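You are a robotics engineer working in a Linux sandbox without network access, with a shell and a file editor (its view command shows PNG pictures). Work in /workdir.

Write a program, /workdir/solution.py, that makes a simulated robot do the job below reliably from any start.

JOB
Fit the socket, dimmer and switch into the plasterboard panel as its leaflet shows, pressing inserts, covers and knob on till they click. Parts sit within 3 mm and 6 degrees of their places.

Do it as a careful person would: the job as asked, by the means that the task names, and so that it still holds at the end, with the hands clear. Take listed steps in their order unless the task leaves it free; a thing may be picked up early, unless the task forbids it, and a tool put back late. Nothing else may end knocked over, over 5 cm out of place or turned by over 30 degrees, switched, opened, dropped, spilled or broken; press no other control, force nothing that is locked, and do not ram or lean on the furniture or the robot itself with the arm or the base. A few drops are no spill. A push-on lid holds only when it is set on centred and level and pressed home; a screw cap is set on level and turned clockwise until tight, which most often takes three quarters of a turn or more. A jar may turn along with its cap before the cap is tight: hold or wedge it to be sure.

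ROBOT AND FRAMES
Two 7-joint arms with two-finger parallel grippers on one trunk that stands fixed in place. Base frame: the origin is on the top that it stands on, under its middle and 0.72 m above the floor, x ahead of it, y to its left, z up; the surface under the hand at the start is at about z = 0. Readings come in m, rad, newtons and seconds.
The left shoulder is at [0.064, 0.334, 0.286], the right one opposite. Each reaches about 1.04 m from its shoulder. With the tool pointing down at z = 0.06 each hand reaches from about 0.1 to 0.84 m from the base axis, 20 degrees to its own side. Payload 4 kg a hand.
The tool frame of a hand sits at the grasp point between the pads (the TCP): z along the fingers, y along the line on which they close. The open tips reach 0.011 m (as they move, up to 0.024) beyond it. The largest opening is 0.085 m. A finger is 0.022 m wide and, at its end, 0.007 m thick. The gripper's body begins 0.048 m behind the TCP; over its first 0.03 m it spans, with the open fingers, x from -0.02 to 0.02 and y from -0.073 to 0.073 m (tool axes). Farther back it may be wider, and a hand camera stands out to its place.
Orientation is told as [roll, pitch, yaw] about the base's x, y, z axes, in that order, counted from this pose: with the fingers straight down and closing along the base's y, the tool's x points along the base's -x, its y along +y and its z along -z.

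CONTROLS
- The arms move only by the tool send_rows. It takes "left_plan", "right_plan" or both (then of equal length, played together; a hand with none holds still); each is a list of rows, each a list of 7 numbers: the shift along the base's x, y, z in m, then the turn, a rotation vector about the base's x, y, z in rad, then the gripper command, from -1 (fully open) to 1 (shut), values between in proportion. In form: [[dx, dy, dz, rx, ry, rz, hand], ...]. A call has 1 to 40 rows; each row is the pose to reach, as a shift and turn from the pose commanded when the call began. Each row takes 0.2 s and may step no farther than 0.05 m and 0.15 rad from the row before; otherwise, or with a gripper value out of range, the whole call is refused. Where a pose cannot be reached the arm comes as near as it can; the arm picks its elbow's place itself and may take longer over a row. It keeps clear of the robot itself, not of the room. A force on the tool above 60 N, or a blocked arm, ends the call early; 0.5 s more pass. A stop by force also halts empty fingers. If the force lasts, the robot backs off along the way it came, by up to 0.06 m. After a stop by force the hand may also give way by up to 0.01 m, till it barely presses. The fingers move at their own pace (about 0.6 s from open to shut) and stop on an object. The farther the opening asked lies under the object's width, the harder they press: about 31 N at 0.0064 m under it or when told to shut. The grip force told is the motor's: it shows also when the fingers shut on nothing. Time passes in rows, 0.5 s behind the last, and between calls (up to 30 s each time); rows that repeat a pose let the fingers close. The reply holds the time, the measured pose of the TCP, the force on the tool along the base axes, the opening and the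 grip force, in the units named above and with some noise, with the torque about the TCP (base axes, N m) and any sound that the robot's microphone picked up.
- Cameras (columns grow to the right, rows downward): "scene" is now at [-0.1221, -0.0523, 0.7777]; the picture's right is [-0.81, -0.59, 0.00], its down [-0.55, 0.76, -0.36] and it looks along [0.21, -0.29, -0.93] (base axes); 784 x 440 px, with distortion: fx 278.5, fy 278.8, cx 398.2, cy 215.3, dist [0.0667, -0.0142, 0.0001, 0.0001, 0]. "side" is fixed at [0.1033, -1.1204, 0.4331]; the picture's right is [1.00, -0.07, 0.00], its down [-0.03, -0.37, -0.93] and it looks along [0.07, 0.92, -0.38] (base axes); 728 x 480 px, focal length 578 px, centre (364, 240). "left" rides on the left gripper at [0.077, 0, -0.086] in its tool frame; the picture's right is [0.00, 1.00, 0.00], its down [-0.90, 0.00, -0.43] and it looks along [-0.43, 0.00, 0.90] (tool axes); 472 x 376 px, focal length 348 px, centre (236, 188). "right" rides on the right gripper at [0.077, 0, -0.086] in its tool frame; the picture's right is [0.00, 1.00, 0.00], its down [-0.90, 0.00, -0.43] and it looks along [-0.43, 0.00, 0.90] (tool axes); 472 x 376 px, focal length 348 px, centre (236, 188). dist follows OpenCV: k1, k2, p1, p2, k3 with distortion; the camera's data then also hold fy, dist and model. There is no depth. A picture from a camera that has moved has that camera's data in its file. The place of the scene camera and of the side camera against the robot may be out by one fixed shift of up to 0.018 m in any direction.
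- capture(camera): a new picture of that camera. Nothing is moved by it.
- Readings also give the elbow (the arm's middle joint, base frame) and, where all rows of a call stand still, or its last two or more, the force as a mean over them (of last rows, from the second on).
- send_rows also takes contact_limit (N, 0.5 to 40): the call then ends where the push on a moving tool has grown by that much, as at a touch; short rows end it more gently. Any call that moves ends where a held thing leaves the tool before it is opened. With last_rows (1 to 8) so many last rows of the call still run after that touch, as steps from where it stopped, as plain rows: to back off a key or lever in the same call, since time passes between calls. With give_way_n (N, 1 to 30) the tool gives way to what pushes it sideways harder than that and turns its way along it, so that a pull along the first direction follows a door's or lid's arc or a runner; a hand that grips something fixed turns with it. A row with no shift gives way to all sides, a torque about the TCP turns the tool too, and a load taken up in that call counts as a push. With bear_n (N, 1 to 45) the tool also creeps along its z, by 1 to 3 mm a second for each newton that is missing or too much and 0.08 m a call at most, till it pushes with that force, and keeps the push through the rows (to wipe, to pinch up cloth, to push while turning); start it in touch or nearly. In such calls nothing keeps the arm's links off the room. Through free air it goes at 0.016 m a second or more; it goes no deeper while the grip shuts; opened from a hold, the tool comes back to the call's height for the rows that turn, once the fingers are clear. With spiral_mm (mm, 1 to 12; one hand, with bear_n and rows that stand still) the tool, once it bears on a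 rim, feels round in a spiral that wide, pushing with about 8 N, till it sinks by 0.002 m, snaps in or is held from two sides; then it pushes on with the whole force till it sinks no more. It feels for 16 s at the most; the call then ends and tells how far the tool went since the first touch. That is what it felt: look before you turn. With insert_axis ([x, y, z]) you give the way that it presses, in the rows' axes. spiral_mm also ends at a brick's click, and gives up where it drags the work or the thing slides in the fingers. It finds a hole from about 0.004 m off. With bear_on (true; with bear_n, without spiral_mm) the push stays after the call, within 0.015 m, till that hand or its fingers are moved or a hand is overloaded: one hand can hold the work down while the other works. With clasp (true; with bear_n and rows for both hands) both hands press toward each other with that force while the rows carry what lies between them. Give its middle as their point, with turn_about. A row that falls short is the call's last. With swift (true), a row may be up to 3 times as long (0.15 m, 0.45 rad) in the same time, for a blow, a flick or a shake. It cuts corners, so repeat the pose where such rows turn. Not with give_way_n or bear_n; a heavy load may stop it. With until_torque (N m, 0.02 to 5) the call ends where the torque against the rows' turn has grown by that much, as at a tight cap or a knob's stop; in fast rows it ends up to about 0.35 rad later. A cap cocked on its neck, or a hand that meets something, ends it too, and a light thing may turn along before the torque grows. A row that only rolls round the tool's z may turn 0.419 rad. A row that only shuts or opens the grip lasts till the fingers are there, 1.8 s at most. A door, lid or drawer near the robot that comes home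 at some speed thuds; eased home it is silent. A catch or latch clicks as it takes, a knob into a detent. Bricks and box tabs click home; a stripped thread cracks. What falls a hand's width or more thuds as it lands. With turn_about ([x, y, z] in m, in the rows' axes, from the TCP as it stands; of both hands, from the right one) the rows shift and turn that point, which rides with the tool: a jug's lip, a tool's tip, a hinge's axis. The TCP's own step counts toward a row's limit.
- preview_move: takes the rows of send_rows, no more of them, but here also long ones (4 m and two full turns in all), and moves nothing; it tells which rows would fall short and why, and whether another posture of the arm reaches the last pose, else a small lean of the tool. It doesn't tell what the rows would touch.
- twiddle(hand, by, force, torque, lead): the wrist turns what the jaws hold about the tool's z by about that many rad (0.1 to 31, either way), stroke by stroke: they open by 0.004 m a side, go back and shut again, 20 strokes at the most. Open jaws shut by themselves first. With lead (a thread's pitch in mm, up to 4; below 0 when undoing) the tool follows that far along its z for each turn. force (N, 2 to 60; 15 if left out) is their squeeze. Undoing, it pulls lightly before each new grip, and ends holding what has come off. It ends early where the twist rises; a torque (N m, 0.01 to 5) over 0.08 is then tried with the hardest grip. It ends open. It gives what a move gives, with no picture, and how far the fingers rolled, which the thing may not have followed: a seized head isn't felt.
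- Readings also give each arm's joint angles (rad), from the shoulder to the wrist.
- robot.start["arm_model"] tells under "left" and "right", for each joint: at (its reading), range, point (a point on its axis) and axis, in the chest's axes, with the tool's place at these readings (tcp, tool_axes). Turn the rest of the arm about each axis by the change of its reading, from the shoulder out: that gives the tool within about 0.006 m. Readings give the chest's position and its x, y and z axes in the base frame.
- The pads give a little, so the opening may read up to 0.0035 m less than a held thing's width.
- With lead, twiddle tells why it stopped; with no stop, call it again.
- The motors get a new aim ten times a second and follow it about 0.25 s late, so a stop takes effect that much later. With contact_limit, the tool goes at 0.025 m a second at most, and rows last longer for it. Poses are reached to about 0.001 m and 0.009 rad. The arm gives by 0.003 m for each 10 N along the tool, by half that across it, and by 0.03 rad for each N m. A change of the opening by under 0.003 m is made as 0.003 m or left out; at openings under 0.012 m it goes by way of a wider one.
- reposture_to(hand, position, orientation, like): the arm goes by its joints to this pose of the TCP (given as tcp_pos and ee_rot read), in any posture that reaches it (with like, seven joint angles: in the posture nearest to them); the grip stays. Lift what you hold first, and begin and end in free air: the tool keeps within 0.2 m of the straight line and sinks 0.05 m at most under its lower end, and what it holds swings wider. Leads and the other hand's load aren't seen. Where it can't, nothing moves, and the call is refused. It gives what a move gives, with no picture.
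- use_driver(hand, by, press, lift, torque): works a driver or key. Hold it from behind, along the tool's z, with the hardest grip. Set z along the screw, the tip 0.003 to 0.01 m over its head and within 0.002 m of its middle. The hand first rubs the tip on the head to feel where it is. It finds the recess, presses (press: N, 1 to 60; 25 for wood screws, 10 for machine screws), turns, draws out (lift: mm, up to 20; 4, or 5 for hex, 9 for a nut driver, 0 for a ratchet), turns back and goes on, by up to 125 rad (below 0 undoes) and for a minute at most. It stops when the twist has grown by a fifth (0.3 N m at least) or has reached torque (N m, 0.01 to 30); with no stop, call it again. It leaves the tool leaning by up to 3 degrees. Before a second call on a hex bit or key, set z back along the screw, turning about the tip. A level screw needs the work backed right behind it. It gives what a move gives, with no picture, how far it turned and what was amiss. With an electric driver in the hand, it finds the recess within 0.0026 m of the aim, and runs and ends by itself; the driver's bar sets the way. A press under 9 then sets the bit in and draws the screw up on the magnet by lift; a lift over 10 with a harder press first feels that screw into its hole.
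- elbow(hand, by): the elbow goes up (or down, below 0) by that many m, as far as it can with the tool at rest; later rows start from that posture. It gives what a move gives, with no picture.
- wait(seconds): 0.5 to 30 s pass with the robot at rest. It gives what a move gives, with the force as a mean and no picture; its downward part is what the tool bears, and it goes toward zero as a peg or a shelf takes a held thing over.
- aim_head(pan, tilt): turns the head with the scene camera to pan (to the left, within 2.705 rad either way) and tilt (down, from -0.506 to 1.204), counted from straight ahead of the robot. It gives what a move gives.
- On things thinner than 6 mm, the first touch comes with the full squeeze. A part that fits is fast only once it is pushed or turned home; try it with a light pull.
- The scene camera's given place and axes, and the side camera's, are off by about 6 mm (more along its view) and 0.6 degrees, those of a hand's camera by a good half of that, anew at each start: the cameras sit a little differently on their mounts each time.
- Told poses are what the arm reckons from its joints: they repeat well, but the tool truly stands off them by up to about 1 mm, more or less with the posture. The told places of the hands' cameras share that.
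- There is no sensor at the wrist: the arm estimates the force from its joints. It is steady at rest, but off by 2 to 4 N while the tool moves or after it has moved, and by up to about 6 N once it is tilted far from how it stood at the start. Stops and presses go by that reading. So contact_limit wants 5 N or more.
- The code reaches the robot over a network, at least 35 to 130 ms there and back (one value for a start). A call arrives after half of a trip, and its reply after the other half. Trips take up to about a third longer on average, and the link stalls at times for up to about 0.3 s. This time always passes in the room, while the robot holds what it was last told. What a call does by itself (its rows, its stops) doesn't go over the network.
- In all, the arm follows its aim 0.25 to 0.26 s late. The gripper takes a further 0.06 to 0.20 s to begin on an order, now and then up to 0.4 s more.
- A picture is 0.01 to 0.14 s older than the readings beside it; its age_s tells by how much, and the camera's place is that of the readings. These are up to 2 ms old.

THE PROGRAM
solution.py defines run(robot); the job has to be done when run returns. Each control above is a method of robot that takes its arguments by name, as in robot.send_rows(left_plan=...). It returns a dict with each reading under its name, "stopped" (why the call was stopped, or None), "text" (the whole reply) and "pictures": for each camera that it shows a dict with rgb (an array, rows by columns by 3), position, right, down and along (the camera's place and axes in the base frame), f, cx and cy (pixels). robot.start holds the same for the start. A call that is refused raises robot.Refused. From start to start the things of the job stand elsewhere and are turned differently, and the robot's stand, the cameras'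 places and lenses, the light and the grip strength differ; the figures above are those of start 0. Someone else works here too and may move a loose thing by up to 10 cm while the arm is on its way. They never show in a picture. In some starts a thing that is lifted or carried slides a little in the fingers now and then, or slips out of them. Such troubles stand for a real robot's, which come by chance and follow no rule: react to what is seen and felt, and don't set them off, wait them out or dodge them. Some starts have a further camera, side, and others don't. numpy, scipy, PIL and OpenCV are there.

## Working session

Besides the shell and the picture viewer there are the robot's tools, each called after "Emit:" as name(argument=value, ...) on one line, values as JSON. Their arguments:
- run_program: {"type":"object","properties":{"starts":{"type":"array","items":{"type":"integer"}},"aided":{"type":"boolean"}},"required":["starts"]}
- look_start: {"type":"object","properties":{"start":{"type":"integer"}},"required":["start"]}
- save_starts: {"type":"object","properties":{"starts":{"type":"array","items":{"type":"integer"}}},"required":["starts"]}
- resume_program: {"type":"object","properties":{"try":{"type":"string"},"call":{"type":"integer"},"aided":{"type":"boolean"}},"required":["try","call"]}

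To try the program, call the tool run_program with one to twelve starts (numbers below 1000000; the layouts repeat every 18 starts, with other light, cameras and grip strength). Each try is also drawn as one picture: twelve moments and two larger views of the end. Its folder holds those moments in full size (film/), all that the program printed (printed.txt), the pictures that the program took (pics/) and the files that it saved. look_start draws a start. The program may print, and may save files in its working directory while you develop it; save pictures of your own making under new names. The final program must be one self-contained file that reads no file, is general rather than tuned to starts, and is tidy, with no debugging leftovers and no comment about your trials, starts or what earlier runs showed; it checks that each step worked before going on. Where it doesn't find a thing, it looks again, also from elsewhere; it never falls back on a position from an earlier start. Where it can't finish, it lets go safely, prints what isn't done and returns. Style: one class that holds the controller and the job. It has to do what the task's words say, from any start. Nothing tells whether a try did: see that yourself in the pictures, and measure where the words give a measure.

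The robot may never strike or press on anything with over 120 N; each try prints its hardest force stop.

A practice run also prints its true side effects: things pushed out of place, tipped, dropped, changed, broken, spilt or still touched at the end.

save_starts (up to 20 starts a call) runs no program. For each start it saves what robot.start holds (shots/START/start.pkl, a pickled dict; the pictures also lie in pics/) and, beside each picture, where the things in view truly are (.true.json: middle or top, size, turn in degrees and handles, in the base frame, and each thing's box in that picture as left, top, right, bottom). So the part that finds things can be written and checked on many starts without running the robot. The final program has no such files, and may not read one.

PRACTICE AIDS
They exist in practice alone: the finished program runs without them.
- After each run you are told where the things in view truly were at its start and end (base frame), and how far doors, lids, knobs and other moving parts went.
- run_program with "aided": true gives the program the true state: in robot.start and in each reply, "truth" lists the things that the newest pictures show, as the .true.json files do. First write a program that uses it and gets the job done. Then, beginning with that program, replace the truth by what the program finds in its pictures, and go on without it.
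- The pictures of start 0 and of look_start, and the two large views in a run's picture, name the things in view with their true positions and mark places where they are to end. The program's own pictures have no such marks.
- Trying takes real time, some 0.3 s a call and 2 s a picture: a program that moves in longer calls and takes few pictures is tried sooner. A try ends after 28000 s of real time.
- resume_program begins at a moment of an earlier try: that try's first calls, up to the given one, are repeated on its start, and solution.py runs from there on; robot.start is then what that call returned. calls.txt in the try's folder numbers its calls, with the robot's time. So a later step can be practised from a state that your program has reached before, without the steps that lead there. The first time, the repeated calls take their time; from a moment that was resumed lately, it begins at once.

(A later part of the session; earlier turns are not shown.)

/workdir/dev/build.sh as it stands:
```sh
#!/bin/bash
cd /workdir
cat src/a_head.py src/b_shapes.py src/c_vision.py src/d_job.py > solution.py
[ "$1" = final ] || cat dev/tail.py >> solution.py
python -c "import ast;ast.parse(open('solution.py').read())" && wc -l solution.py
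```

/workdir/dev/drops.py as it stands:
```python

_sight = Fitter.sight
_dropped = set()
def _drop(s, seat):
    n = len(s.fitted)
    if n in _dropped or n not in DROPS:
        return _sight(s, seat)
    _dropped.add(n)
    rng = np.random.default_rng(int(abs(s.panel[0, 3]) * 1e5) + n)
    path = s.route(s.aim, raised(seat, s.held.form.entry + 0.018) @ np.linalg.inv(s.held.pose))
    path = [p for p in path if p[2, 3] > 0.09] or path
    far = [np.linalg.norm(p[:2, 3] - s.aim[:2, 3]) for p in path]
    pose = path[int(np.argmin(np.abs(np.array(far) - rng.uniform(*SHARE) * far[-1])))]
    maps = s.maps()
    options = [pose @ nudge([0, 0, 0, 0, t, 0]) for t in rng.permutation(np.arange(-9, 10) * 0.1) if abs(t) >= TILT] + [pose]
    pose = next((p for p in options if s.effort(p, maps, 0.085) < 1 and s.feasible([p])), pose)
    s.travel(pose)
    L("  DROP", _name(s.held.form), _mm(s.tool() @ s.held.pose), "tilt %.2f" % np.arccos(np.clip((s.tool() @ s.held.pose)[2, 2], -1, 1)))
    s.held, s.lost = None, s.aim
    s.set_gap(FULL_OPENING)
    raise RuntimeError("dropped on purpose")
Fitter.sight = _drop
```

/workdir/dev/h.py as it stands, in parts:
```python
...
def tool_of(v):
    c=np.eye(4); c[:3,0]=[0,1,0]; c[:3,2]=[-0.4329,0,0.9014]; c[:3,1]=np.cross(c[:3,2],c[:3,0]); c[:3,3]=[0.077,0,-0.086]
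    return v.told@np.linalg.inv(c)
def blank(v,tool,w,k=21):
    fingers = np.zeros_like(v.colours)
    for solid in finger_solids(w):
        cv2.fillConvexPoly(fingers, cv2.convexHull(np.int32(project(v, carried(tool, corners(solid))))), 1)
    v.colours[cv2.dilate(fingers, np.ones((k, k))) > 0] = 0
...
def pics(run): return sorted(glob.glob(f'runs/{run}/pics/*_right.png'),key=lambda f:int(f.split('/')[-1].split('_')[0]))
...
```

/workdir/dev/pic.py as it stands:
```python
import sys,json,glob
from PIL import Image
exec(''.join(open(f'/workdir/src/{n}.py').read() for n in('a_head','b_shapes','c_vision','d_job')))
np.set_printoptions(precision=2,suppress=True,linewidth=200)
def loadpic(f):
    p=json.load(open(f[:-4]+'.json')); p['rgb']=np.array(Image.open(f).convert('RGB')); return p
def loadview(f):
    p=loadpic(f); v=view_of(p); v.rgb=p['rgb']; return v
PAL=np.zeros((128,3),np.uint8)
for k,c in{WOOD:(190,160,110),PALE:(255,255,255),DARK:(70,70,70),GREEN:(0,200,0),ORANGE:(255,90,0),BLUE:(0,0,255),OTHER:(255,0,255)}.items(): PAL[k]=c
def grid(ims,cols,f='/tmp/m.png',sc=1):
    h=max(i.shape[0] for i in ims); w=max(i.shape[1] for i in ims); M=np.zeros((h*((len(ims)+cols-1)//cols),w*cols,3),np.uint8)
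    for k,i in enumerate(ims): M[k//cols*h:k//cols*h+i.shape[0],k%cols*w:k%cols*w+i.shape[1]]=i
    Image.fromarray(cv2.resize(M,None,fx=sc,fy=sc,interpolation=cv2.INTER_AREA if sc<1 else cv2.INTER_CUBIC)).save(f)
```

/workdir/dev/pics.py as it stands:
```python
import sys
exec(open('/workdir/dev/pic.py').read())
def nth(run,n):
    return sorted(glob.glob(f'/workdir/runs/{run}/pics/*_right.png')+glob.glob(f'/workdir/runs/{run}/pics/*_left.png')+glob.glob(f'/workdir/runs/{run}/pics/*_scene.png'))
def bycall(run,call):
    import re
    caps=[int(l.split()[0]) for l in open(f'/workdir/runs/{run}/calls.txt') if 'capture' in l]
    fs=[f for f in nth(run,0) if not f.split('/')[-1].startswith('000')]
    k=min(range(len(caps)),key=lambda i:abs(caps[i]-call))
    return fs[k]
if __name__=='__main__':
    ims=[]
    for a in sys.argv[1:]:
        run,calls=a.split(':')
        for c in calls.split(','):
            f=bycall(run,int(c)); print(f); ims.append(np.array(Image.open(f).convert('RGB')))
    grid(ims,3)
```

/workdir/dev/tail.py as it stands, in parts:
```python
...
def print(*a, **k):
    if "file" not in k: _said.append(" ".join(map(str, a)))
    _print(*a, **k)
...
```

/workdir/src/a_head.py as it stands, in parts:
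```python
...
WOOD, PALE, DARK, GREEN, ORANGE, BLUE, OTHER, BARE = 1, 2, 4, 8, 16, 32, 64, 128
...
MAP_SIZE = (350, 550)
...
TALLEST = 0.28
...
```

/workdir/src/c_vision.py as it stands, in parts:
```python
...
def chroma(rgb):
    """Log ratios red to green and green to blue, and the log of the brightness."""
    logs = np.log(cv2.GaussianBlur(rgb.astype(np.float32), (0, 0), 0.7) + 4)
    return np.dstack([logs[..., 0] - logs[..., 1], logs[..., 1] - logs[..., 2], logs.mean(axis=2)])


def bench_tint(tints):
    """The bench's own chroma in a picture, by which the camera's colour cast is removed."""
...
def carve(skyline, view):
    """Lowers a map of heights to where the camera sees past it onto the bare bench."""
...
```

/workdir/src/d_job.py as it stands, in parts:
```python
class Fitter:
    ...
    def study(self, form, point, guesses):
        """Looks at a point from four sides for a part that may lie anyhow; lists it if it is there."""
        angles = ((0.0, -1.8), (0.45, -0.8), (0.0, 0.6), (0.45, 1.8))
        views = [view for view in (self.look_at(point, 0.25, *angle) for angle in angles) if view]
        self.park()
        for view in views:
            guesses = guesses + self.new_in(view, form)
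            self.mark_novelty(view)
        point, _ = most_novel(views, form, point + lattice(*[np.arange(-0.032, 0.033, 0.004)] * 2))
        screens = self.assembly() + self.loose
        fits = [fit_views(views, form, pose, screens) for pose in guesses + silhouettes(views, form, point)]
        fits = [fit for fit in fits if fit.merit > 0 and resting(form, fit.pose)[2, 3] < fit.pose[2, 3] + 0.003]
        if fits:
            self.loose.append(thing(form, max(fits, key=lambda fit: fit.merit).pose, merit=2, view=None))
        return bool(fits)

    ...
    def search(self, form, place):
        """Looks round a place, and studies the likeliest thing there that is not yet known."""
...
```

```bash
cd /workdir && for s in 42 40; do grep -A99999 PROBE runs/037_start$s/log.txt | grep "PROBE\|SEARCH" | sed 's/.*PROBE/PROBE/; s/SEARCH.*#[0-9]*-[0-9]*//' | paste - - | sed "s/\[('[^z]*), (/[.. (/" | cut -c1-190; done
```

```text
PROBE empty wall box	   [] merits [(0, 1.9), (0, 1.9), (0, 1.8), (0, 1.7)]
PROBE empty socket insert	   [] merits [(-273, 1.9), (-289, 1.5), (-301, 1.9), (-313, 1.5)]
   [.. (554, 0.0)]	PROBE full socket insert
   [.. (424, 0.0)]	PROBE empty dimmer insert
   [] merits [(-156, 1.5), (-480, 1.7), (-499, 1.7), (-657, 1.4)]	PROBE full dimmer insert
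   [.. (379, 0.0)]	PROBE empty switch insert
   [.. (0, 1.3)]	PROBE full switch insert
   [.. (751, 0.0)]	PROBE empty frame
   [.. (-178, 1.5)]	PROBE full frame
   [.. (1134, 0.0)]	PROBE empty socket cover
   [.. (-383, 1.7)]	PROBE full socket cover
   [.. (-372, 2.4)]	PROBE empty dimmer cover
   [] merits [(-117, 0.1), (-129, 0.1), (-172, 0.3), (-257, 2.9)]	PROBE full dimmer cover
   [.. (-454, 0.2)]	PROBE empty switch rocker
   [] merits [(-4, 3.0), (-206, 2.9), (-229, 2.9), (-321, 2.9)]	PROBE full switch rocker
   [.. (-279, 0.1)]	PROBE empty knob
   [] merits [(-30, 2.8), (-38, 3.1), (-44, 2.8), (-83, 0.0)]	PROBE full knob
   [.. (-32, 3.1)]	
PROBE empty wall box	   [] merits [(0, 2.9), (0, 1.7), (0, 1.7), (0, 1.5)]
PROBE empty socket insert	   [] merits [(-529, 1.8), (-555, 1.9), (-557, 1.7), (-596, 1.5)]
PROBE full socket insert	   [.. (472, 0.0)]
PROBE empty dimmer insert	   [] merits [(0, 2.0), (0, 1.1), (-264, 0.9), (-332, 1.5)]
PROBE full dimmer insert	   [.. (639, 0.0)]
PROBE empty switch insert	   [.. (0, 1.7)]
PROBE full switch insert	   [.. (758, 0.0)]
PROBE empty frame	   [.. (0, 1.4)]
PROBE full frame	   [.. (227, 2.9)]
PROBE empty socket cover	   [] merits [(-304, 0.0), (-308, 0.0), (-401, 1.6), (-447, 1.7)]
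PROBE full socket cover	   [.. (-427, 1.3)]
PROBE empty dimmer cover	   [] merits [(0, 3.0), (0, 3.0), (0, 3.0), (0, 2.9)]
PROBE full dimmer cover	   [.. (0, 3.0)]
PROBE empty switch rocker	   [] merits [(-302, 2.6), (-401, 1.6), (-456, 1.5), (-461, 1.5)]
PROBE full switch rocker	   [.. (-371, 0.7)]
PROBE empty knob	   [] merits [(-34, 2.9), (-40, 3.0), (-98, 2.8), (-116, 2.9)]
PROBE full knob	   [.. (-22, 2.8)]
```

```bash
cd /workdir && cat > /tmp/p.py <<'E'
import re,sys
for s in sys.argv[1:]:
    ls=open(f'runs/{s}/log.txt').read().split('\n'); out=[]
    for i,l in enumerate(ls):
        if l.startswith('PROBE'):
            m=next(x for x in ls[i:] if 'SEARCH' in x)
            out.append(l[6:]+' '+re.search(r'#\d+-\d+',m)[0]+' '+str(re.findall(r"'\[([^\]]*)\]",m)).replace('  ',' ')+' '+m.split('merits')[1][:28])
    print('\n'.join(out))
E
python /tmp/p.py 037_start42 037_start40 | grep -v "full"; python /tmp/p.py 037_start42 037_start40 | grep "full" | sed 's/\[.*\]  \[/[/'
```

```text
empty wall box #84-97 []  [(0, 1.9), (0, 1.9), (0, 1.
empty socket insert #126-139 []  [(-273, 1.9), (-289, 1.5), 
empty dimmer insert #217-230 []  [(-156, 1.5), (-480, 1.7), 
empty switch insert #275-288 [' 282.7 -513.5  -0. ']  [(0, 1.9), (0, 1.9), (0, 1.
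empty frame #325-338 [' 425.2 -243.7  -0.2']  [(-63, 1.5), (-93, 1.8), (-
empty socket cover #378-391 ['119.3  8.3  0.2']  [(-222, 1.5), (-312, 0.0), 
empty dimmer cover #443-456 []  [(-117, 0.1), (-129, 0.1), 
empty switch rocker #513-526 []  [(-4, 3.0), (-206, 2.9), (-
empty knob #581-594 []  [(-30, 2.8), (-38, 3.1), (-
empty wall box #80-93 []  [(0, 2.9), (0, 1.7), (0, 1.
empty socket insert #118-132 []  [(-529, 1.8), (-555, 1.9), 
empty dimmer insert #174-187 []  [(0, 2.0), (0, 1.1), (-264,
empty switch insert #229-242 [' 313.8 -523.6  0.1']  [(0, 2.1), (0, 2.1), (0, 1.
empty frame #282-295 [' 397.9 -269.9  -0.2']  [(0, 1.8), (0, 1.7), (0, 1.
empty socket cover #354-368 []  [(-304, 0.0), (-308, 0.0), 
empty dimmer cover #421-434 []  [(0, 3.0), (0, 3.0), (0, 3.
empty switch rocker #487-500 []  [(-302, 2.6), (-401, 1.6), 
empty knob #557-570 []  [(-34, 2.9), (-40, 3.0), (-
full socket insert #203-216 [(428, 0.0), (428, 0.0), (4
full dimmer insert #261-274 [(379, 0.0), (379, 0.0), (3
full switch insert #311-324 [(751, 0.0), (751, 0.0), (7
full frame #364-377 [(1138, 0.0), (1138, 0.0), 
full socket cover #428-442 [(236, 0.0), (232, 0.0), (-
full dimmer cover #499-512 [(320, 0.0), (312, 0.0), (9
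full switch rocker #567-580 [(232, 0.0), (188, 0.0), (-
full knob #619-632 [(191, 0.0), (104, 0.0), (-
full socket insert #160-173 [(476, 0.0), (472, 0.0), (4
full dimmer insert #215-228 [(639, 0.0), (639, 0.0), (6
full switch insert #268-281 [(758, 0.0), (758, 0.0), (7
full frame #340-353 [(1113, 0.0), (1113, 0.0), 
full socket cover #407-420 [(368, 0.0), (368, 0.0), (-
full dimmer cover #473-486 [(186, 0.0), (182, 0.0), (0
full switch rocker #543-556 [(396, 0.0), (396, 0.0), (-
full knob #599-612 [(176, 0.1), (128, 0.0), (4
```

```bash
cd /workdir && sed -i 's/if fit.merit > 0 and resting/if fit.merit > 25 and resting/' src/d_job.py && dev/build.sh; echo 'DROPS, SHARE, TILT = (7,8,9,10), (0.0,0.3), 0.6' >> solution.py; cat dev/drops.py >> solution.py
```

```text
1531 solution.py
```

Emit:
run_program(starts=[45,46,47,48])

```text
start 45: the program ran to its end; ended at 968 s after 550 calls; force stops 0; side effects: none; picture: runs/038_start45/film.png
truly, at the start (base frame, m): wall box middle [0.149, -0.064, 0.024], turned -121.0 degrees; wall box middle [0.277, -0.059, 0.024], turned -111.0 degrees; wall box middle [0.413, -0.004, 0.024], turned -113.0 degrees; triple frame middle [0.436, -0.274, 0.006], turned -106.0 degrees; socket insert middle [0.516, -0.481, 0.02], turned -106.0 degrees; dimmer insert middle [0.148, -0.511, 0.028], turned -119.0 degrees; switch insert middle [0.315, -0.532, 0.02], turned -101.0 degrees; socket cover middle [0.113, 0.061, 0.007], turned -119.0 degrees; dimmer cover middle [0.168, -0.633, 0.007], turned -102.0 degrees; switch rocker middle [0.31, 0.039, 0.007], turned -98.0 degrees; dimmer knob middle [0.371, -0.652, 0.008], turned -104.0 degrees; panel leaflet middle [0.629, -0.173, 0.133], turned -89.0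 degrees; worn stator middle [0.34, 0.155, 0.05], turned -90.0 degrees; wing nut middle [0.43, 0.17, 0.012], turned -120.0 degrees; new stator middle [0.24, 0.16, 0.05], turned -90.0 degrees
truly, at the end (base frame, m): wall box middle [0.26, -0.209, 0.034], turned -91.0 degrees; wall box middle [0.26, -0.351, 0.034], turned -89.0 degrees; triple frame middle [0.26, -0.28, 0.062], turned -90.0 degrees; socket insert middle [0.26, -0.209, 0.05], turned -89.0 degrees; dimmer insert middle [0.26, -0.28, 0.057], turned -90.0 degrees; switch insert middle [0.26, -0.351, 0.05], turned -90.0 degrees; socket cover middle [0.26, -0.209, 0.066], turned -90.0 degrees; dimmer cover middle [0.26, -0.28, 0.066], turned 0.0 degrees; switch rocker middle [0.26, -0.351, 0.066], turned -90.0 degrees; dimmer knob middle [0.26, -0.28, 0.082], turned -58.0 degrees; scrap tray middle [0.275, 0.545, 0.018], turned -90.0 degrees; outlet flange middle [0.405, 0.375, 0.027], turned -87.0 degrees; pump leaflet middle [0.649, 0.335, 0.133], turned -90.0 degrees; wing nut middle [0.43, 0.245, 0.012], turned -70.0 degrees
socket cover: dropped on purpose
dimmer cover: dropped on purpose
switch rocker: dropped on purpose
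knob: dropped on purpose

start 46: the program ran to its end; ended at 4419 s after 1933 calls; force stops 0; side effects: none; picture: runs/038_start46/film.png
truly, at the start (base frame, m): wall box middle [0.122, -0.024, 0.024], turned -74.0 degrees; wall box middle [0.247, -0.057, 0.024], turned -79.0 degrees; wall box middle [0.405, -0.066, 0.024], turned -58.0 degrees; triple frame middle [0.406, -0.356, 0.006], turned -81.0 degrees; socket insert middle [0.458, -0.546, 0.02], turned -100.0 degrees; dimmer insert middle [0.144, -0.468, 0.028], turned -67.0 degrees; switch insert middle [0.246, -0.526, 0.02], turned -94.0 degrees; socket cover middle [0.224, 0.072, 0.007], turned -108.0 degrees; dimmer cover middle [0.32, -0.649, 0.007], turned -95.0 degrees; switch rocker middle [0.361, 0.033, 0.007], turned -75.0 degrees; dimmer knob middle [0.366, -0.534, 0.008], turned -121.0 degrees; panel leaflet middle [0.596, -0.15, 0.133], turned -85.0 degrees; worn stator middle [0.34, 0.155, 0.05], turned -90.0 degrees; new stator middle [0.24, 0.16, 0.05], turned -90.0 degrees; wing nut middle [0.43, 0.17, 0.012], turned -120.0 degrees
truly, at the end (base frame, m): wall box middle [0.26, -0.28, 0.034], turned -89.0 degrees; wall box middle [0.26, -0.21, 0.034], turned -89.0 degrees; wall box middle [0.26, -0.351, 0.034], turned -91.0 degrees; triple frame middle [0.26, -0.28, 0.062], turned -90.0 degrees; socket insert middle [0.26, -0.209, 0.05], turned -91.0 degrees; dimmer insert middle [0.26, -0.28, 0.057], turned -90.0 degrees; switch insert middle [0.26, -0.351, 0.05], turned -90.0 degrees; socket cover middle [0.225, -0.564, 0.028], turned -136.0 degrees; dimmer cover middle [0.32, -0.649, 0.007], turned -95.0 degrees; switch rocker middle [0.361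, 0.033, 0.007], turned -75.0 degrees; dimmer knob middle [0.366, -0.534, 0.008], turned -121.0 degrees; scrap tray middle [0.275, 0.545, 0.018], turned -90.0 degrees; outlet flange middle [0.405, 0.375, 0.027], turned -87.0 degrees; pump leaflet middle [0.649, 0.335, 0.133], turned -90.0 degrees; wing nut middle [0.43, 0.245, 0.012], turned -70.0 degrees
wall box: it slipped out of the fingers
socket cover: dropped on purpose
socket cover: it was not where it had been seen
socket cover: it was not where it had been seen
socket cover: it was not where it had been seen
socket cover: it was not where it had been seen
socket cover: it was not where it had been seen
socket cover: it was not where it had been seen
Not fitted: socket cover, dimmer cover, switch rocker, knob

start 47: the program ran to its end; ended at 1154 s after 558 calls; force stops 0; side effects: none; picture: runs/038_start47/film.png
truly, at the start (base frame, m): wall box middle [0.129, -0.036, 0.024], turned -91.0 degrees; wall box middle [0.235, -0.032, 0.024], turned -100.0 degrees; wall box middle [0.425, -0.04, 0.024], turned -87.0 degrees; triple frame middle [0.413, -0.228, 0.006], turned -77.0 degrees; socket insert middle [0.413, -0.478, 0.02], turned -76.0 degrees; dimmer insert middle [0.191, -0.481, 0.028], turned -100.0 degrees; switch insert middle [0.314, -0.525, 0.02], turned -86.0 degrees; socket cover middle [0.243, 0.083, 0.007], turned -112.0 degrees; dimmer cover middle [0.173, -0.626, 0.007], turned -113.0 degrees; switch rocker middle [0.361, 0.052, 0.007], turned -62.0 degrees; dimmer knob middle [0.438, -0.563, 0.008], turned -65.0 degrees; panel leaflet middle [0.621, -0.321, 0.133], turned -88.0 degrees; wing nut middle [0.43, 0.17, 0.012], turned -120.0 degrees;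 worn stator middle [0.34, 0.155, 0.05], turned -90.0 degrees; wing nut middle [0.43, 0.245, 0.012], turned -70.0 degrees; new stator middle [0.24, 0.16, 0.05], turned -90.0 degrees
truly, at the end (base frame, m): wall box middle [0.26, -0.352, 0.034], turned -90.0 degrees; wall box middle [0.26, -0.28, 0.034], turned -88.0 degrees; wall box middle [0.26, -0.208, 0.034], turned -93.0 degrees; triple frame middle [0.26, -0.28, 0.062], turned -90.0 degrees; socket insert middle [0.26, -0.209, 0.05], turned -89.0 degrees; dimmer insert middle [0.26, -0.28, 0.057], turned -90.0 degrees; switch insert middle [0.26, -0.351, 0.05], turned -90.0 degrees; socket cover middle [0.327, -0.051, 0.028], turned -7.0 degrees; dimmer cover middle [0.173, -0.626, 0.007], turned -113.0 degrees; switch rocker middle [0.361, 0.052, 0.007], turned -62.0 degrees; dimmer knob middle [0.438, -0.563, 0.008], turned -65.0 degrees; scrap tray middle [0.275, 0.545, 0.018], turned -90.0 degrees; outlet flange middle [0.405, 0.375, 0.027], turned -87.0 degrees; panel leaflet middle [0.621, -0.321, 0.133], turned -88.0 degrees; pump leaflet middle [0.649, 0.335, 0.133], turned -90.0 degrees; wing nut middle [0.43, 0.245, 0.012], turned -70.0 degrees
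socket cover: dropped on purpose
socket cover: it slipped out of the fingers
socket cover: it slipped out of the fingers
socket cover: it slipped out of the fingers
Not fitted: socket cover, dimmer cover, switch rocker, knob

start 48: the program ran to its end; ended at 36 s after 18 calls; force stops 0; side effects: none; picture: runs/038_start48/film.png
truly, at the start (base frame, m): wall box middle [0.143, -0.103, 0.024], turned -122.0 degrees; wall box middle [0.308, -0.041, 0.024], turned -112.0 degrees; wall box middle [0.431, -0.083, 0.024], turned -92.0 degrees; triple frame middle [0.406, -0.264, 0.006], turned -82.0 degrees; socket insert middle [0.43, -0.489, 0.02], turned -112.0 degrees; dimmer insert middle [0.143, -0.494, 0.028], turned -87.0 degrees; switch insert middle [0.301, -0.52, 0.02], turned -99.0 degrees; socket cover middle [0.144, 0.073, 0.007], turned -118.0 degrees; dimmer cover middle [0.134, -0.617, 0.007], turned -97.0 degrees; switch rocker middle [0.413, 0.039, 0.007], turned -83.0 degrees; dimmer knob middle [0.311, -0.652, 0.008], turned -84.0 degrees; panel leaflet middle [0.613, -0.261, 0.133], turned -95.0 degrees; worn stator middle [0.34, 0.155, 0.05], turned -90.0 degrees; wing nut middle [0.43, 0.17, 0.012], turned -120.0 degrees; new stator middle [0.24, 0.16, 0.05], turned -90.0 degrees
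truly, at the end (base frame, m): wall box middle [0.143, -0.103, 0.024], turned -122.0 degrees; wall box middle [0.308, -0.041, 0.024], turned -112.0 degrees; wall box middle [0.431, -0.083, 0.024], turned -92.0 degrees; triple frame middle [0.406, -0.264, 0.006], turned -82.0 degrees; socket insert middle [0.43, -0.489, 0.02], turned -112.0 degrees; dimmer insert middle [0.143, -0.494, 0.028], turned -87.0 degrees; switch insert middle [0.301, -0.52, 0.02], turned -99.0 degrees; socket cover middle [0.144, 0.073, 0.007], turned -118.0 degrees; dimmer cover middle [0.134, -0.617, 0.007], turned -97.0 degrees; switch rocker middle [0.413, 0.039, 0.007], turned -83.0 degrees; dimmer knob middle [0.311, -0.652, 0.008], turned -84.0 degrees; scrap tray middle [0.275, 0.545, 0.018], turned -90.0 degrees; outlet flange middle [0.405, 0.375, 0.027], turned -87.0 degrees; panel leaflet middle [0.613, -0.261, 0.133], turned -95.0 degrees; pump leaflet middle [0.649, 0.335, 0.133], turned -90.0 degrees; wing nut middle [0.43, 0.245, 0.012], turned -70.0 degrees
the panel was not seen well enough
Not fitted: wall box, wall box, wall box, socket insert, dimmer insert, switch insert, frame, socket cover, dimmer cover, switch rocker, knob
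```

```bash
cd /workdir && for d in runs/038_*; do echo "-- $d"; grep -h "DROP\|SEARCH\|RECOVER.*\['[^d].*\|RELAY" $d/log.txt | grep -v "on purpose" | sed 's/merits.*//' | cut -c1-150 | head -22; done
```

```text
-- runs/038_start45
  SEARCH dimmer insert [ 147.3 -511.5   27.5] #157-171 [('[ 146.7 -511.    -0.5] 61.2', 'tilt 0.00')] 
  DROP socket cover [114.3  53.7  87.2] 63.6 tilt 0.60
  SEARCH socket cover [96.5 62.5  7. ] #277-292 [('[96.4 62.4 -0.6] 64.2', 'tilt 0.00')] 
  DROP dimmer cover [ 153.3 -630.2   84.7] 77.7 tilt 0.60
  SEARCH dimmer cover [  87.2 -591.9    7. ] #348-361 [('[  87.4 -591.3   -0.7] 66.5', 'tilt 0.02')] 
  DROP switch rocker [344.1  18.3  86.1] 79.6 tilt 0.90
  SEARCH switch rocker [372.5   9.4   7. ] #424-438 [('[372.5   9.3  -0.3] 85.6', 'tilt 0.01')] 
  DROP knob [ 403.9 -569.8   85.2] 3.6 tilt 0.60
  SEARCH knob [ 401.7 -572.7    8. ] #506-519 [('[ 402.6 -572.6   -1.3] -114.0', 'tilt 0.05')] 
-- runs/038_start46
  RECOVER #50 pic 14  w 0.0 [ 266.9 -162.1  127.6] -131.9 sup 0.96 ['wall box: it slipped out of the fingers']
  SEARCH wall box [ 261.3 -209.    33.8] #54-68 [('[264.3 -71.4  -0.5] -6.0', 'tilt 0.01')] 
  plan dimmer insert [ 143.1 -468.4    0. ] 22.9 cost 1.72 turn 90 lean -0.28 ('RELAY', '[ 513.7 -507.5    0. ] 22.9')
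  plan dimmer insert [ 143.2 -468.4   -0. ] 22.6 cost 1.42 turn 90 lean -0.28 ('RELAY', '[ 513.7 -507.5    0. ] 22.6')
  plan frame [ 407.3 -356.3    0.1] 98.4 cost 2.00 turn -0 lean 0.00 ('RELAY', '[ 439.4 -440.6    0. ] 98.4')
  plan frame [ 406.8 -356.7   -0.2] 98.4 cost 1.70 turn -0 lean 0.00 ('RELAY', '[ 439.4 -440.6    0. ] 98.4')
  plan socket cover [226.1  72.2   0. ] 71.7 cost 1.87 turn 180 lean 0.48 ('RELAY', '[402.1 -85.8   0. ] 71.7')
  plan socket cover [224.7  72.8  -0.1] 71.7 cost 1.57 turn 180 lean 0.48 ('RELAY', '[402.1 -85.8   0. ] 71.7')
  DROP socket cover [ 364.3 -110.2   86.1] 76.9 tilt 0.60
  SEARCH socket cover [384.1 -27.7   7. ] #335-350 [('[383.4 -27.7  14.3] -1.5', 'tilt 3.14')] 
  plan socket cover [383.4 -27.7  14.3] -1.5 cost 2.03 turn -90 lean -0.69 ('RELAY', '[ 231.8 -558.4   27.4] 149.0')
  plan socket cover [382.9 -28.1  13.6] -1.2 cost 1.73 turn -90 lean -0.69 ('RELAY', '[ 231.8 -558.4   27.4] 149.2')
  SEARCH socket cover [ 223.8 -566.4    7. ] #369-382 [('[ 230.2 -560.1   25.8] 44.1', 'tilt 1.57')] 
  plan socket cover [ 230.2 -560.1   25.8] 44.1 cost 0.52 turn -0 lean 1.15 ('RELAY', '[ 468.9 -400.     8.1] -135.9')
  SEARCH socket cover [ 228.1 -574.5    7. ] #405-420 [('[ 230.8 -560.2   25.6] 43.8', 'tilt 1.57')] 
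  plan socket cover [ 230.8 -560.2   25.6] 43.8 cost 0.52 turn -0 lean 1.15 ('RELAY', '[ 468.9 -400.     8.1] -136.2')
  SEARCH socket cover [ 228.1 -574.5    7. ] #442-457 [('[ 231.  -560.1   25.2] 43.8', 'tilt 1.57')] 
  plan socket cover [ 231.  -560.1   25.2] 43.8 cost 0.52 turn -0 lean 1.15 ('RELAY', '[ 468.9 -400.     8.1] -136.2')
  SEARCH socket cover [ 228.1 -574.5    7. ] #480-494 [('[ 230.4 -559.9   25.3] 43.9', 'tilt 1.57')] 
  plan socket cover [ 230.4 -559.9   25.3] 43.9 cost 0.52 turn -0 lean 1.15 ('RELAY', '[ 468.9 -400.     8.1] -136.1')
  SEARCH socket cover [ 228.1 -574.5    7. ] #517-532 [('[ 231.  -559.8   25.3] -136.2', 'tilt 1.57')] 
  plan socket cover [ 231.  -559.8   25.3] -136.2 cost 0.52 turn 180 lean 1.15 ('RELAY', '[ 468.9 -400.     8.1] 43.8')
-- runs/038_start47
  plan frame [ 413.5 -229.2   -0.1] 102.7 cost 2.19 turn -0 lean 0.00 ('RELAY', '[ 425.3 -353.6    0. ] 102.7')
  plan frame [ 413.6 -228.8   -0. ] 102.8 cost 1.89 turn -0 lean 0.00 ('RELAY', '[ 425.3 -353.6    0. ] 102.8')
  plan socket cover [243.5  83.1  -0.2] 67.6 cost 1.83 turn 180 lean 0.48 ('RELAY', '[401.9 -86.2   0. ] 67.6')
  plan socket cover [243.7  83.   -0. ] 67.6 cost 1.53 turn 180 lean 0.48 ('RELAY', '[401.9 -86.2   0. ] 67.6')
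  DROP socket cover [ 401.8 -107.9   85.4] 71.0 tilt 0.70
  SEARCH socket cover [ 471.5 -133.5    7. ] #301-314 [('[ 470.8 -133.6   14. ] -19.4', 'tilt 3.13')] 
  plan socket cover [ 470.8 -133.6   14. ] -19.4 cost 3.32 turn -0 lean -0.23 ('RELAY', '[ 347.4 -546.7   14. ] -154.4')
  plan socket cover [ 470.  -133.    14.3] -19.3 cost 3.03 turn -0 lean -0.23 ('RELAY', '[ 347.4 -546.7   14. ] -154.3')
  RECOVER #331 pic 69  w 0.0 [ 351.4 -545.    54.9] -154.2 sup 0.78 ['socket cover: it slipped out of the fingers']
  SEARCH socket cover [ 349.7 -545.9    7. ] #338-351 [('[ 349.8 -546.3   14.1] -66.3', 'tilt 3.13')] 
  plan socket cover [ 349.8 -546.3   14.1] -66.3 cost 1.85 turn 90 lean 0.69 ('RELAY', '[ 407.  -215.3   27.4] 174.1')
  plan socket cover [ 349.9 -546.    14.2] -66.4 cost 1.55 turn 90 lean 0.69 ('RELAY', '[ 407.  -215.3   27.4] 174.0')
  RECOVER #365 pic 77  w 0.0 [187.2   1.9 170.5] -48.8 sup 0.86 ['socket cover: it slipped out of the fingers']
  SEARCH socket cover [214.6  -2.8   7. ] #372-386 [('[214.   -3.   14.4] -146.9', 'tilt 3.13')] 
  plan socket cover [214.   -3.   14.4] -146.9 cost 2.74 turn -0 lean 0.00 ('RELAY', '[410.8 -20.6  14. ] -101.9')
  plan socket cover [214.1  -3.   13.6] -147.0 cost 2.53 turn -0 lean 0.00 ('RELAY', '[410.8 -20.6  14. ] -102.0')
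  SEARCH socket cover [412.2 -21.2   7. ] #408-422 [('[411.5 -21.3  14.5] -102.2', 'tilt 3.13')] 
  plan socket cover [411.5 -21.3  14.5] -102.2 cost 1.73 turn -0 lean 0.92 ('RELAY', '[335.  -52.2  27.4] 167.8')
  plan socket cover [410.8 -22.1  14. ] -102.2 cost 1.43 turn -0 lean 0.92 ('RELAY', '[335.  -52.2  27.4] 167.8')
  SEARCH socket cover [327.  -52.2   7. ] #444-458 [('[335.6 -51.7  25.8] 167.7', 'tilt 1.58')] 
  plan socket cover [335.6 -51.7  25.8] 167.7 cost 0.49 turn -0 lean -1.04 ('RELAY', '[260.8 -40.4   8.1] -147.3')
  plan socket cover [335.8 -52.   25.5] 167.9 cost 0.18 turn -0 lean -1.04 ('RELAY', '[260.8 -40.4   8.1] -147.1')
-- runs/038_start48
```

```bash
cd /workdir && cut -c1-220 runs/038_start48/log.txt; cat runs/038_start48/calls.txt | tr '\n' ';'; ls runs/038_start48/pics
```

```text
  travel #1 [340.6 522.  326.3] -145.6 [0.34, 0.6, 0.35, 0.0, 0.0, 0.0] j [ 0.4  0.1  1.1  1.7 -0.1  1.4  0.1]
  travel #2 [ 340.6 -522.   326.3] 145.6 [0.34, -0.6, 0.35, 0.0, 0.0, 0.0] j [-0.7  0.1 -0.1  1.7  0.   1.3 -0. ]
  travel #5 [ 489.8 -297.8  334.8] 180.0 [0.34, 0.09, 0.34, -0.09, 0.3, 0.0] j [-0.3  0.1 -0.4  1.7  0.1  1.  -0.2]
  travel #8 [ 395.7 -102.3  334.8] 180.0 [0.33, 0.75, 0.34, -0.75, 0.3, 0.0] j [ 0.1  0.1 -0.7  1.7  0.3  1.1 -0.9]
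  travel #11 [188.5 -38.  334.8] 150.0 [0.34, 1.43, 0.34, -1.95, 0.3, 0.0] j [ 0.9  0.1 -0.6  1.7  0.3  1.5 -2.1]
  travel #14 [ 247.4 -533.2  334.8] 15.0 [0.33, -0.58, 0.34, -2.3, 0.3, 0.0] j [-0.2  0.   0.4  1.8  0.2  1.5 -2.3]
  travel #17 [ 419.5 -462.2  334.8] 105.0 [0.34, -0.13, 0.34, -1.18, 0.3, 0.0] j [-0.   0.1  0.1  1.7  0.3  1.2 -1.2]
1 8.4 s send_rows;2 15.3 s send_rows;3 15.3 s capture;4 16.4 s preview_move;5 19.4 s send_rows;6 19.4 s capture;7 19.8 s preview_move;8 22.3 s send_rows;9 22.4 s capture;10 22.7 s preview_move;11 25.3 s send_rows;12 25.3 s capture;13 25.7 s preview_move;14 31.5 s send_rows;15 31.6 s capture;16 31.9 s preview_move;17 36.2 s send_rows;18 36.3 s capture;000_left.json
000_left.png
000_right.json
000_right.png
000_scene.json
000_scene.png
000_side.json
000_side.png
005_scene.json
005_scene.png
008_right.json
008_right.png
012_right.json
012_right.png
015_right.json
015_right.png
019_right.json
019_right.png
022_right.json
022_right.png
```

View /workdir/runs/038_start48/film.png

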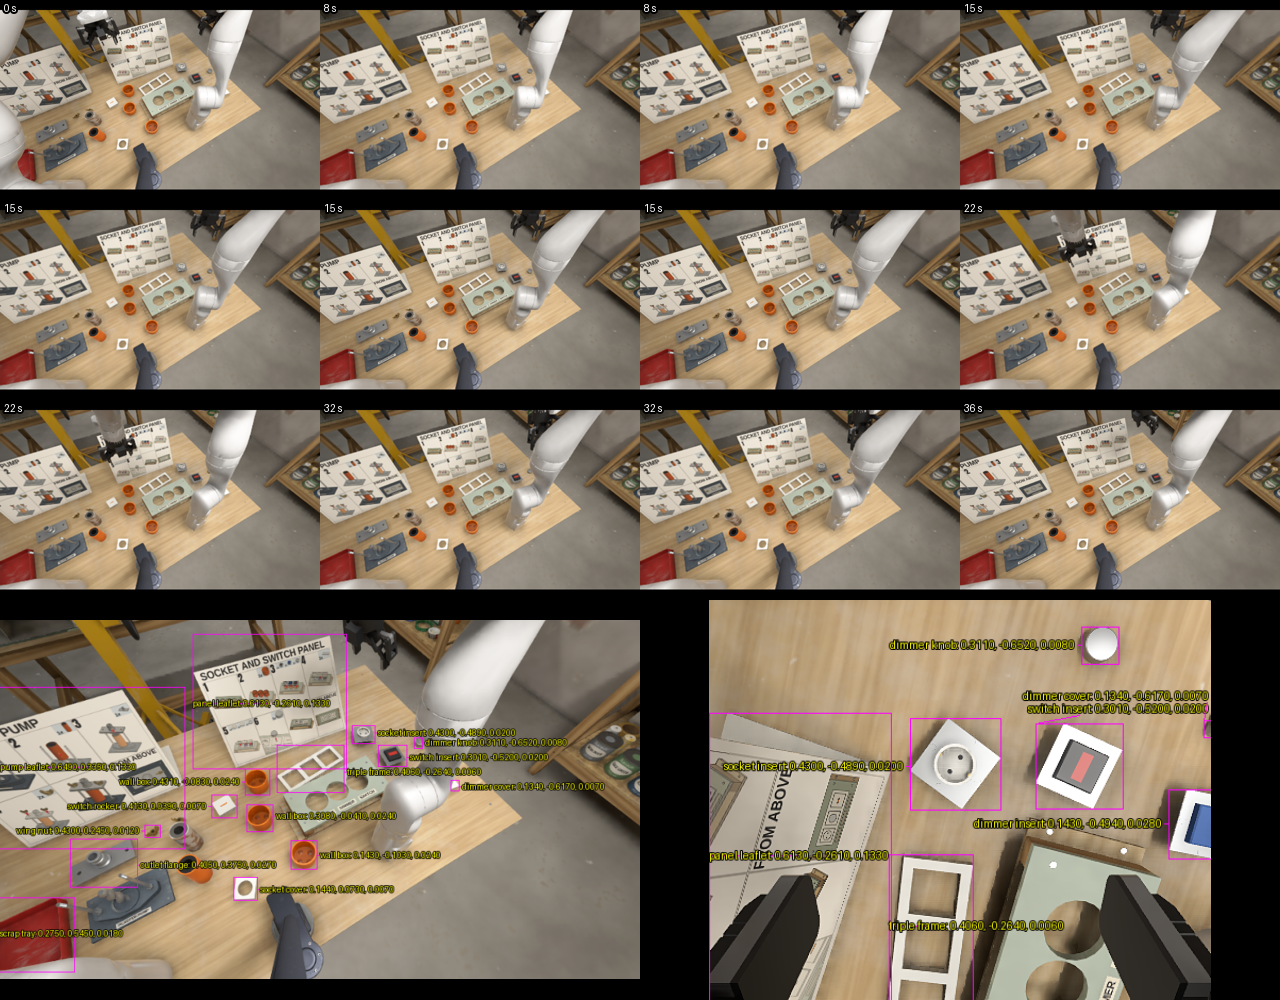

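```bash
cd /workdir && cat > /tmp/t.py <<'E'
exec(open('/workdir/dev/h.py').read())
sky=np.full(MAP_SIZE,TALLEST,np.float32); ims=[]
for f in pics('038_start48')[1:]:
    v=loadview(f); blank(v,tool_of(v),0.085); carve(sky,v)
    c=PAL[v.colours&127]; c[v.colours&BARE>0]=(255,255,0); ims+=[np.hstack([v.rgb,c])]
    print(bench_tint(chroma(v.rgb)))
m=np.uint8(np.clip(sky/0.28,0,1)**0.6*255)[::-1,::-1]; ims.append(np.dstack([m]*3))
grid(ims,2,sc=0.75)
E
python /tmp/t.py
```

```text
[0.16 0.27 4.79]
[0.16 0.24 4.89]
[0.18 0.27 5.27]
[0.16 0.29 5.  ]
[0.15 0.26 4.87]
```

View /tmp/m.png

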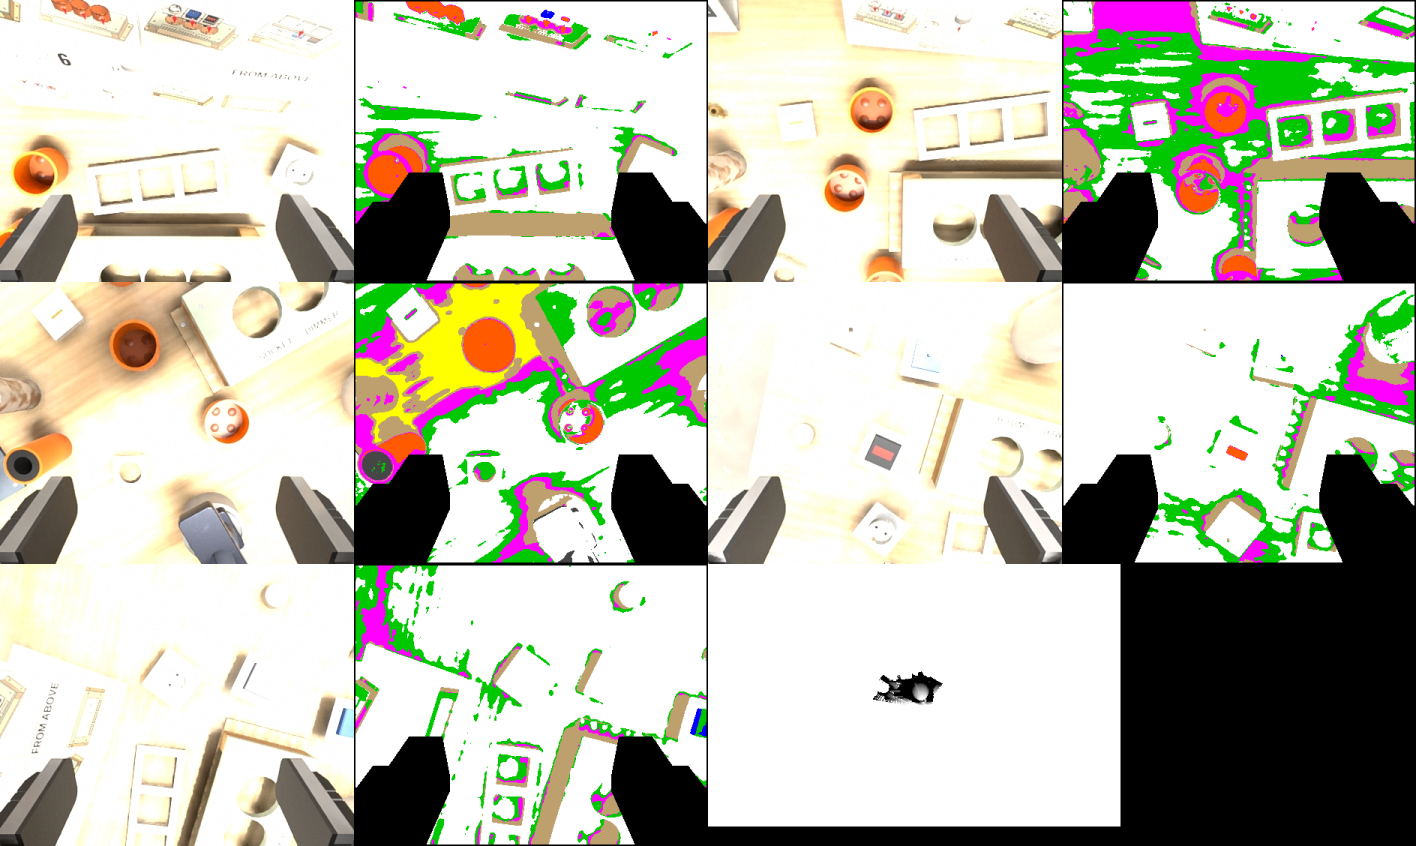

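```bash
cd /workdir; ls; ls src dev; wc -l src/*.py; ls runs | tail -20; ls shots | head -50
```

```text
dev
pics
runs
shots
solution.py
src
start0
tab.py
tab2.py
dev:
ba.py
ba2.py
base.py
boxturn.py
brief.sh
build.sh
col.py
col2.py
collect.py
data.py
drops.py
exp.py
h.py
inject.py
knob.py
knob2.py
last.sh
mkresume.py
mont.py
off.py
pic.py
pics.py
replan.py
sub.py
t1.py
t2.py
t3.py
t4.py
t5.py
t6.py
tail.py
vis.py

src:
a_head.py
b_shapes.py
c_vision.py
d_job.py
  231 src/a_head.py
  160 src/b_shapes.py
  291 src/c_vision.py
  780 src/d_job.py
 1462 total
030_start40
030_start41
030_start42
030_start43
030_start44
031_start38
031_start39
031_start41
031_start42
032_start38
033_start38
034_start39
035_start38
036_start38
037_start40
037_start42
038_start45
038_start46
038_start47
038_start48
0
1
10
11
12
13
14
15
16
17
18
19
2
20
21
22
23
24
25
26
27
28
29
3
30
31
32
33
34
35
4
5
53
6
7
71
8
9
```

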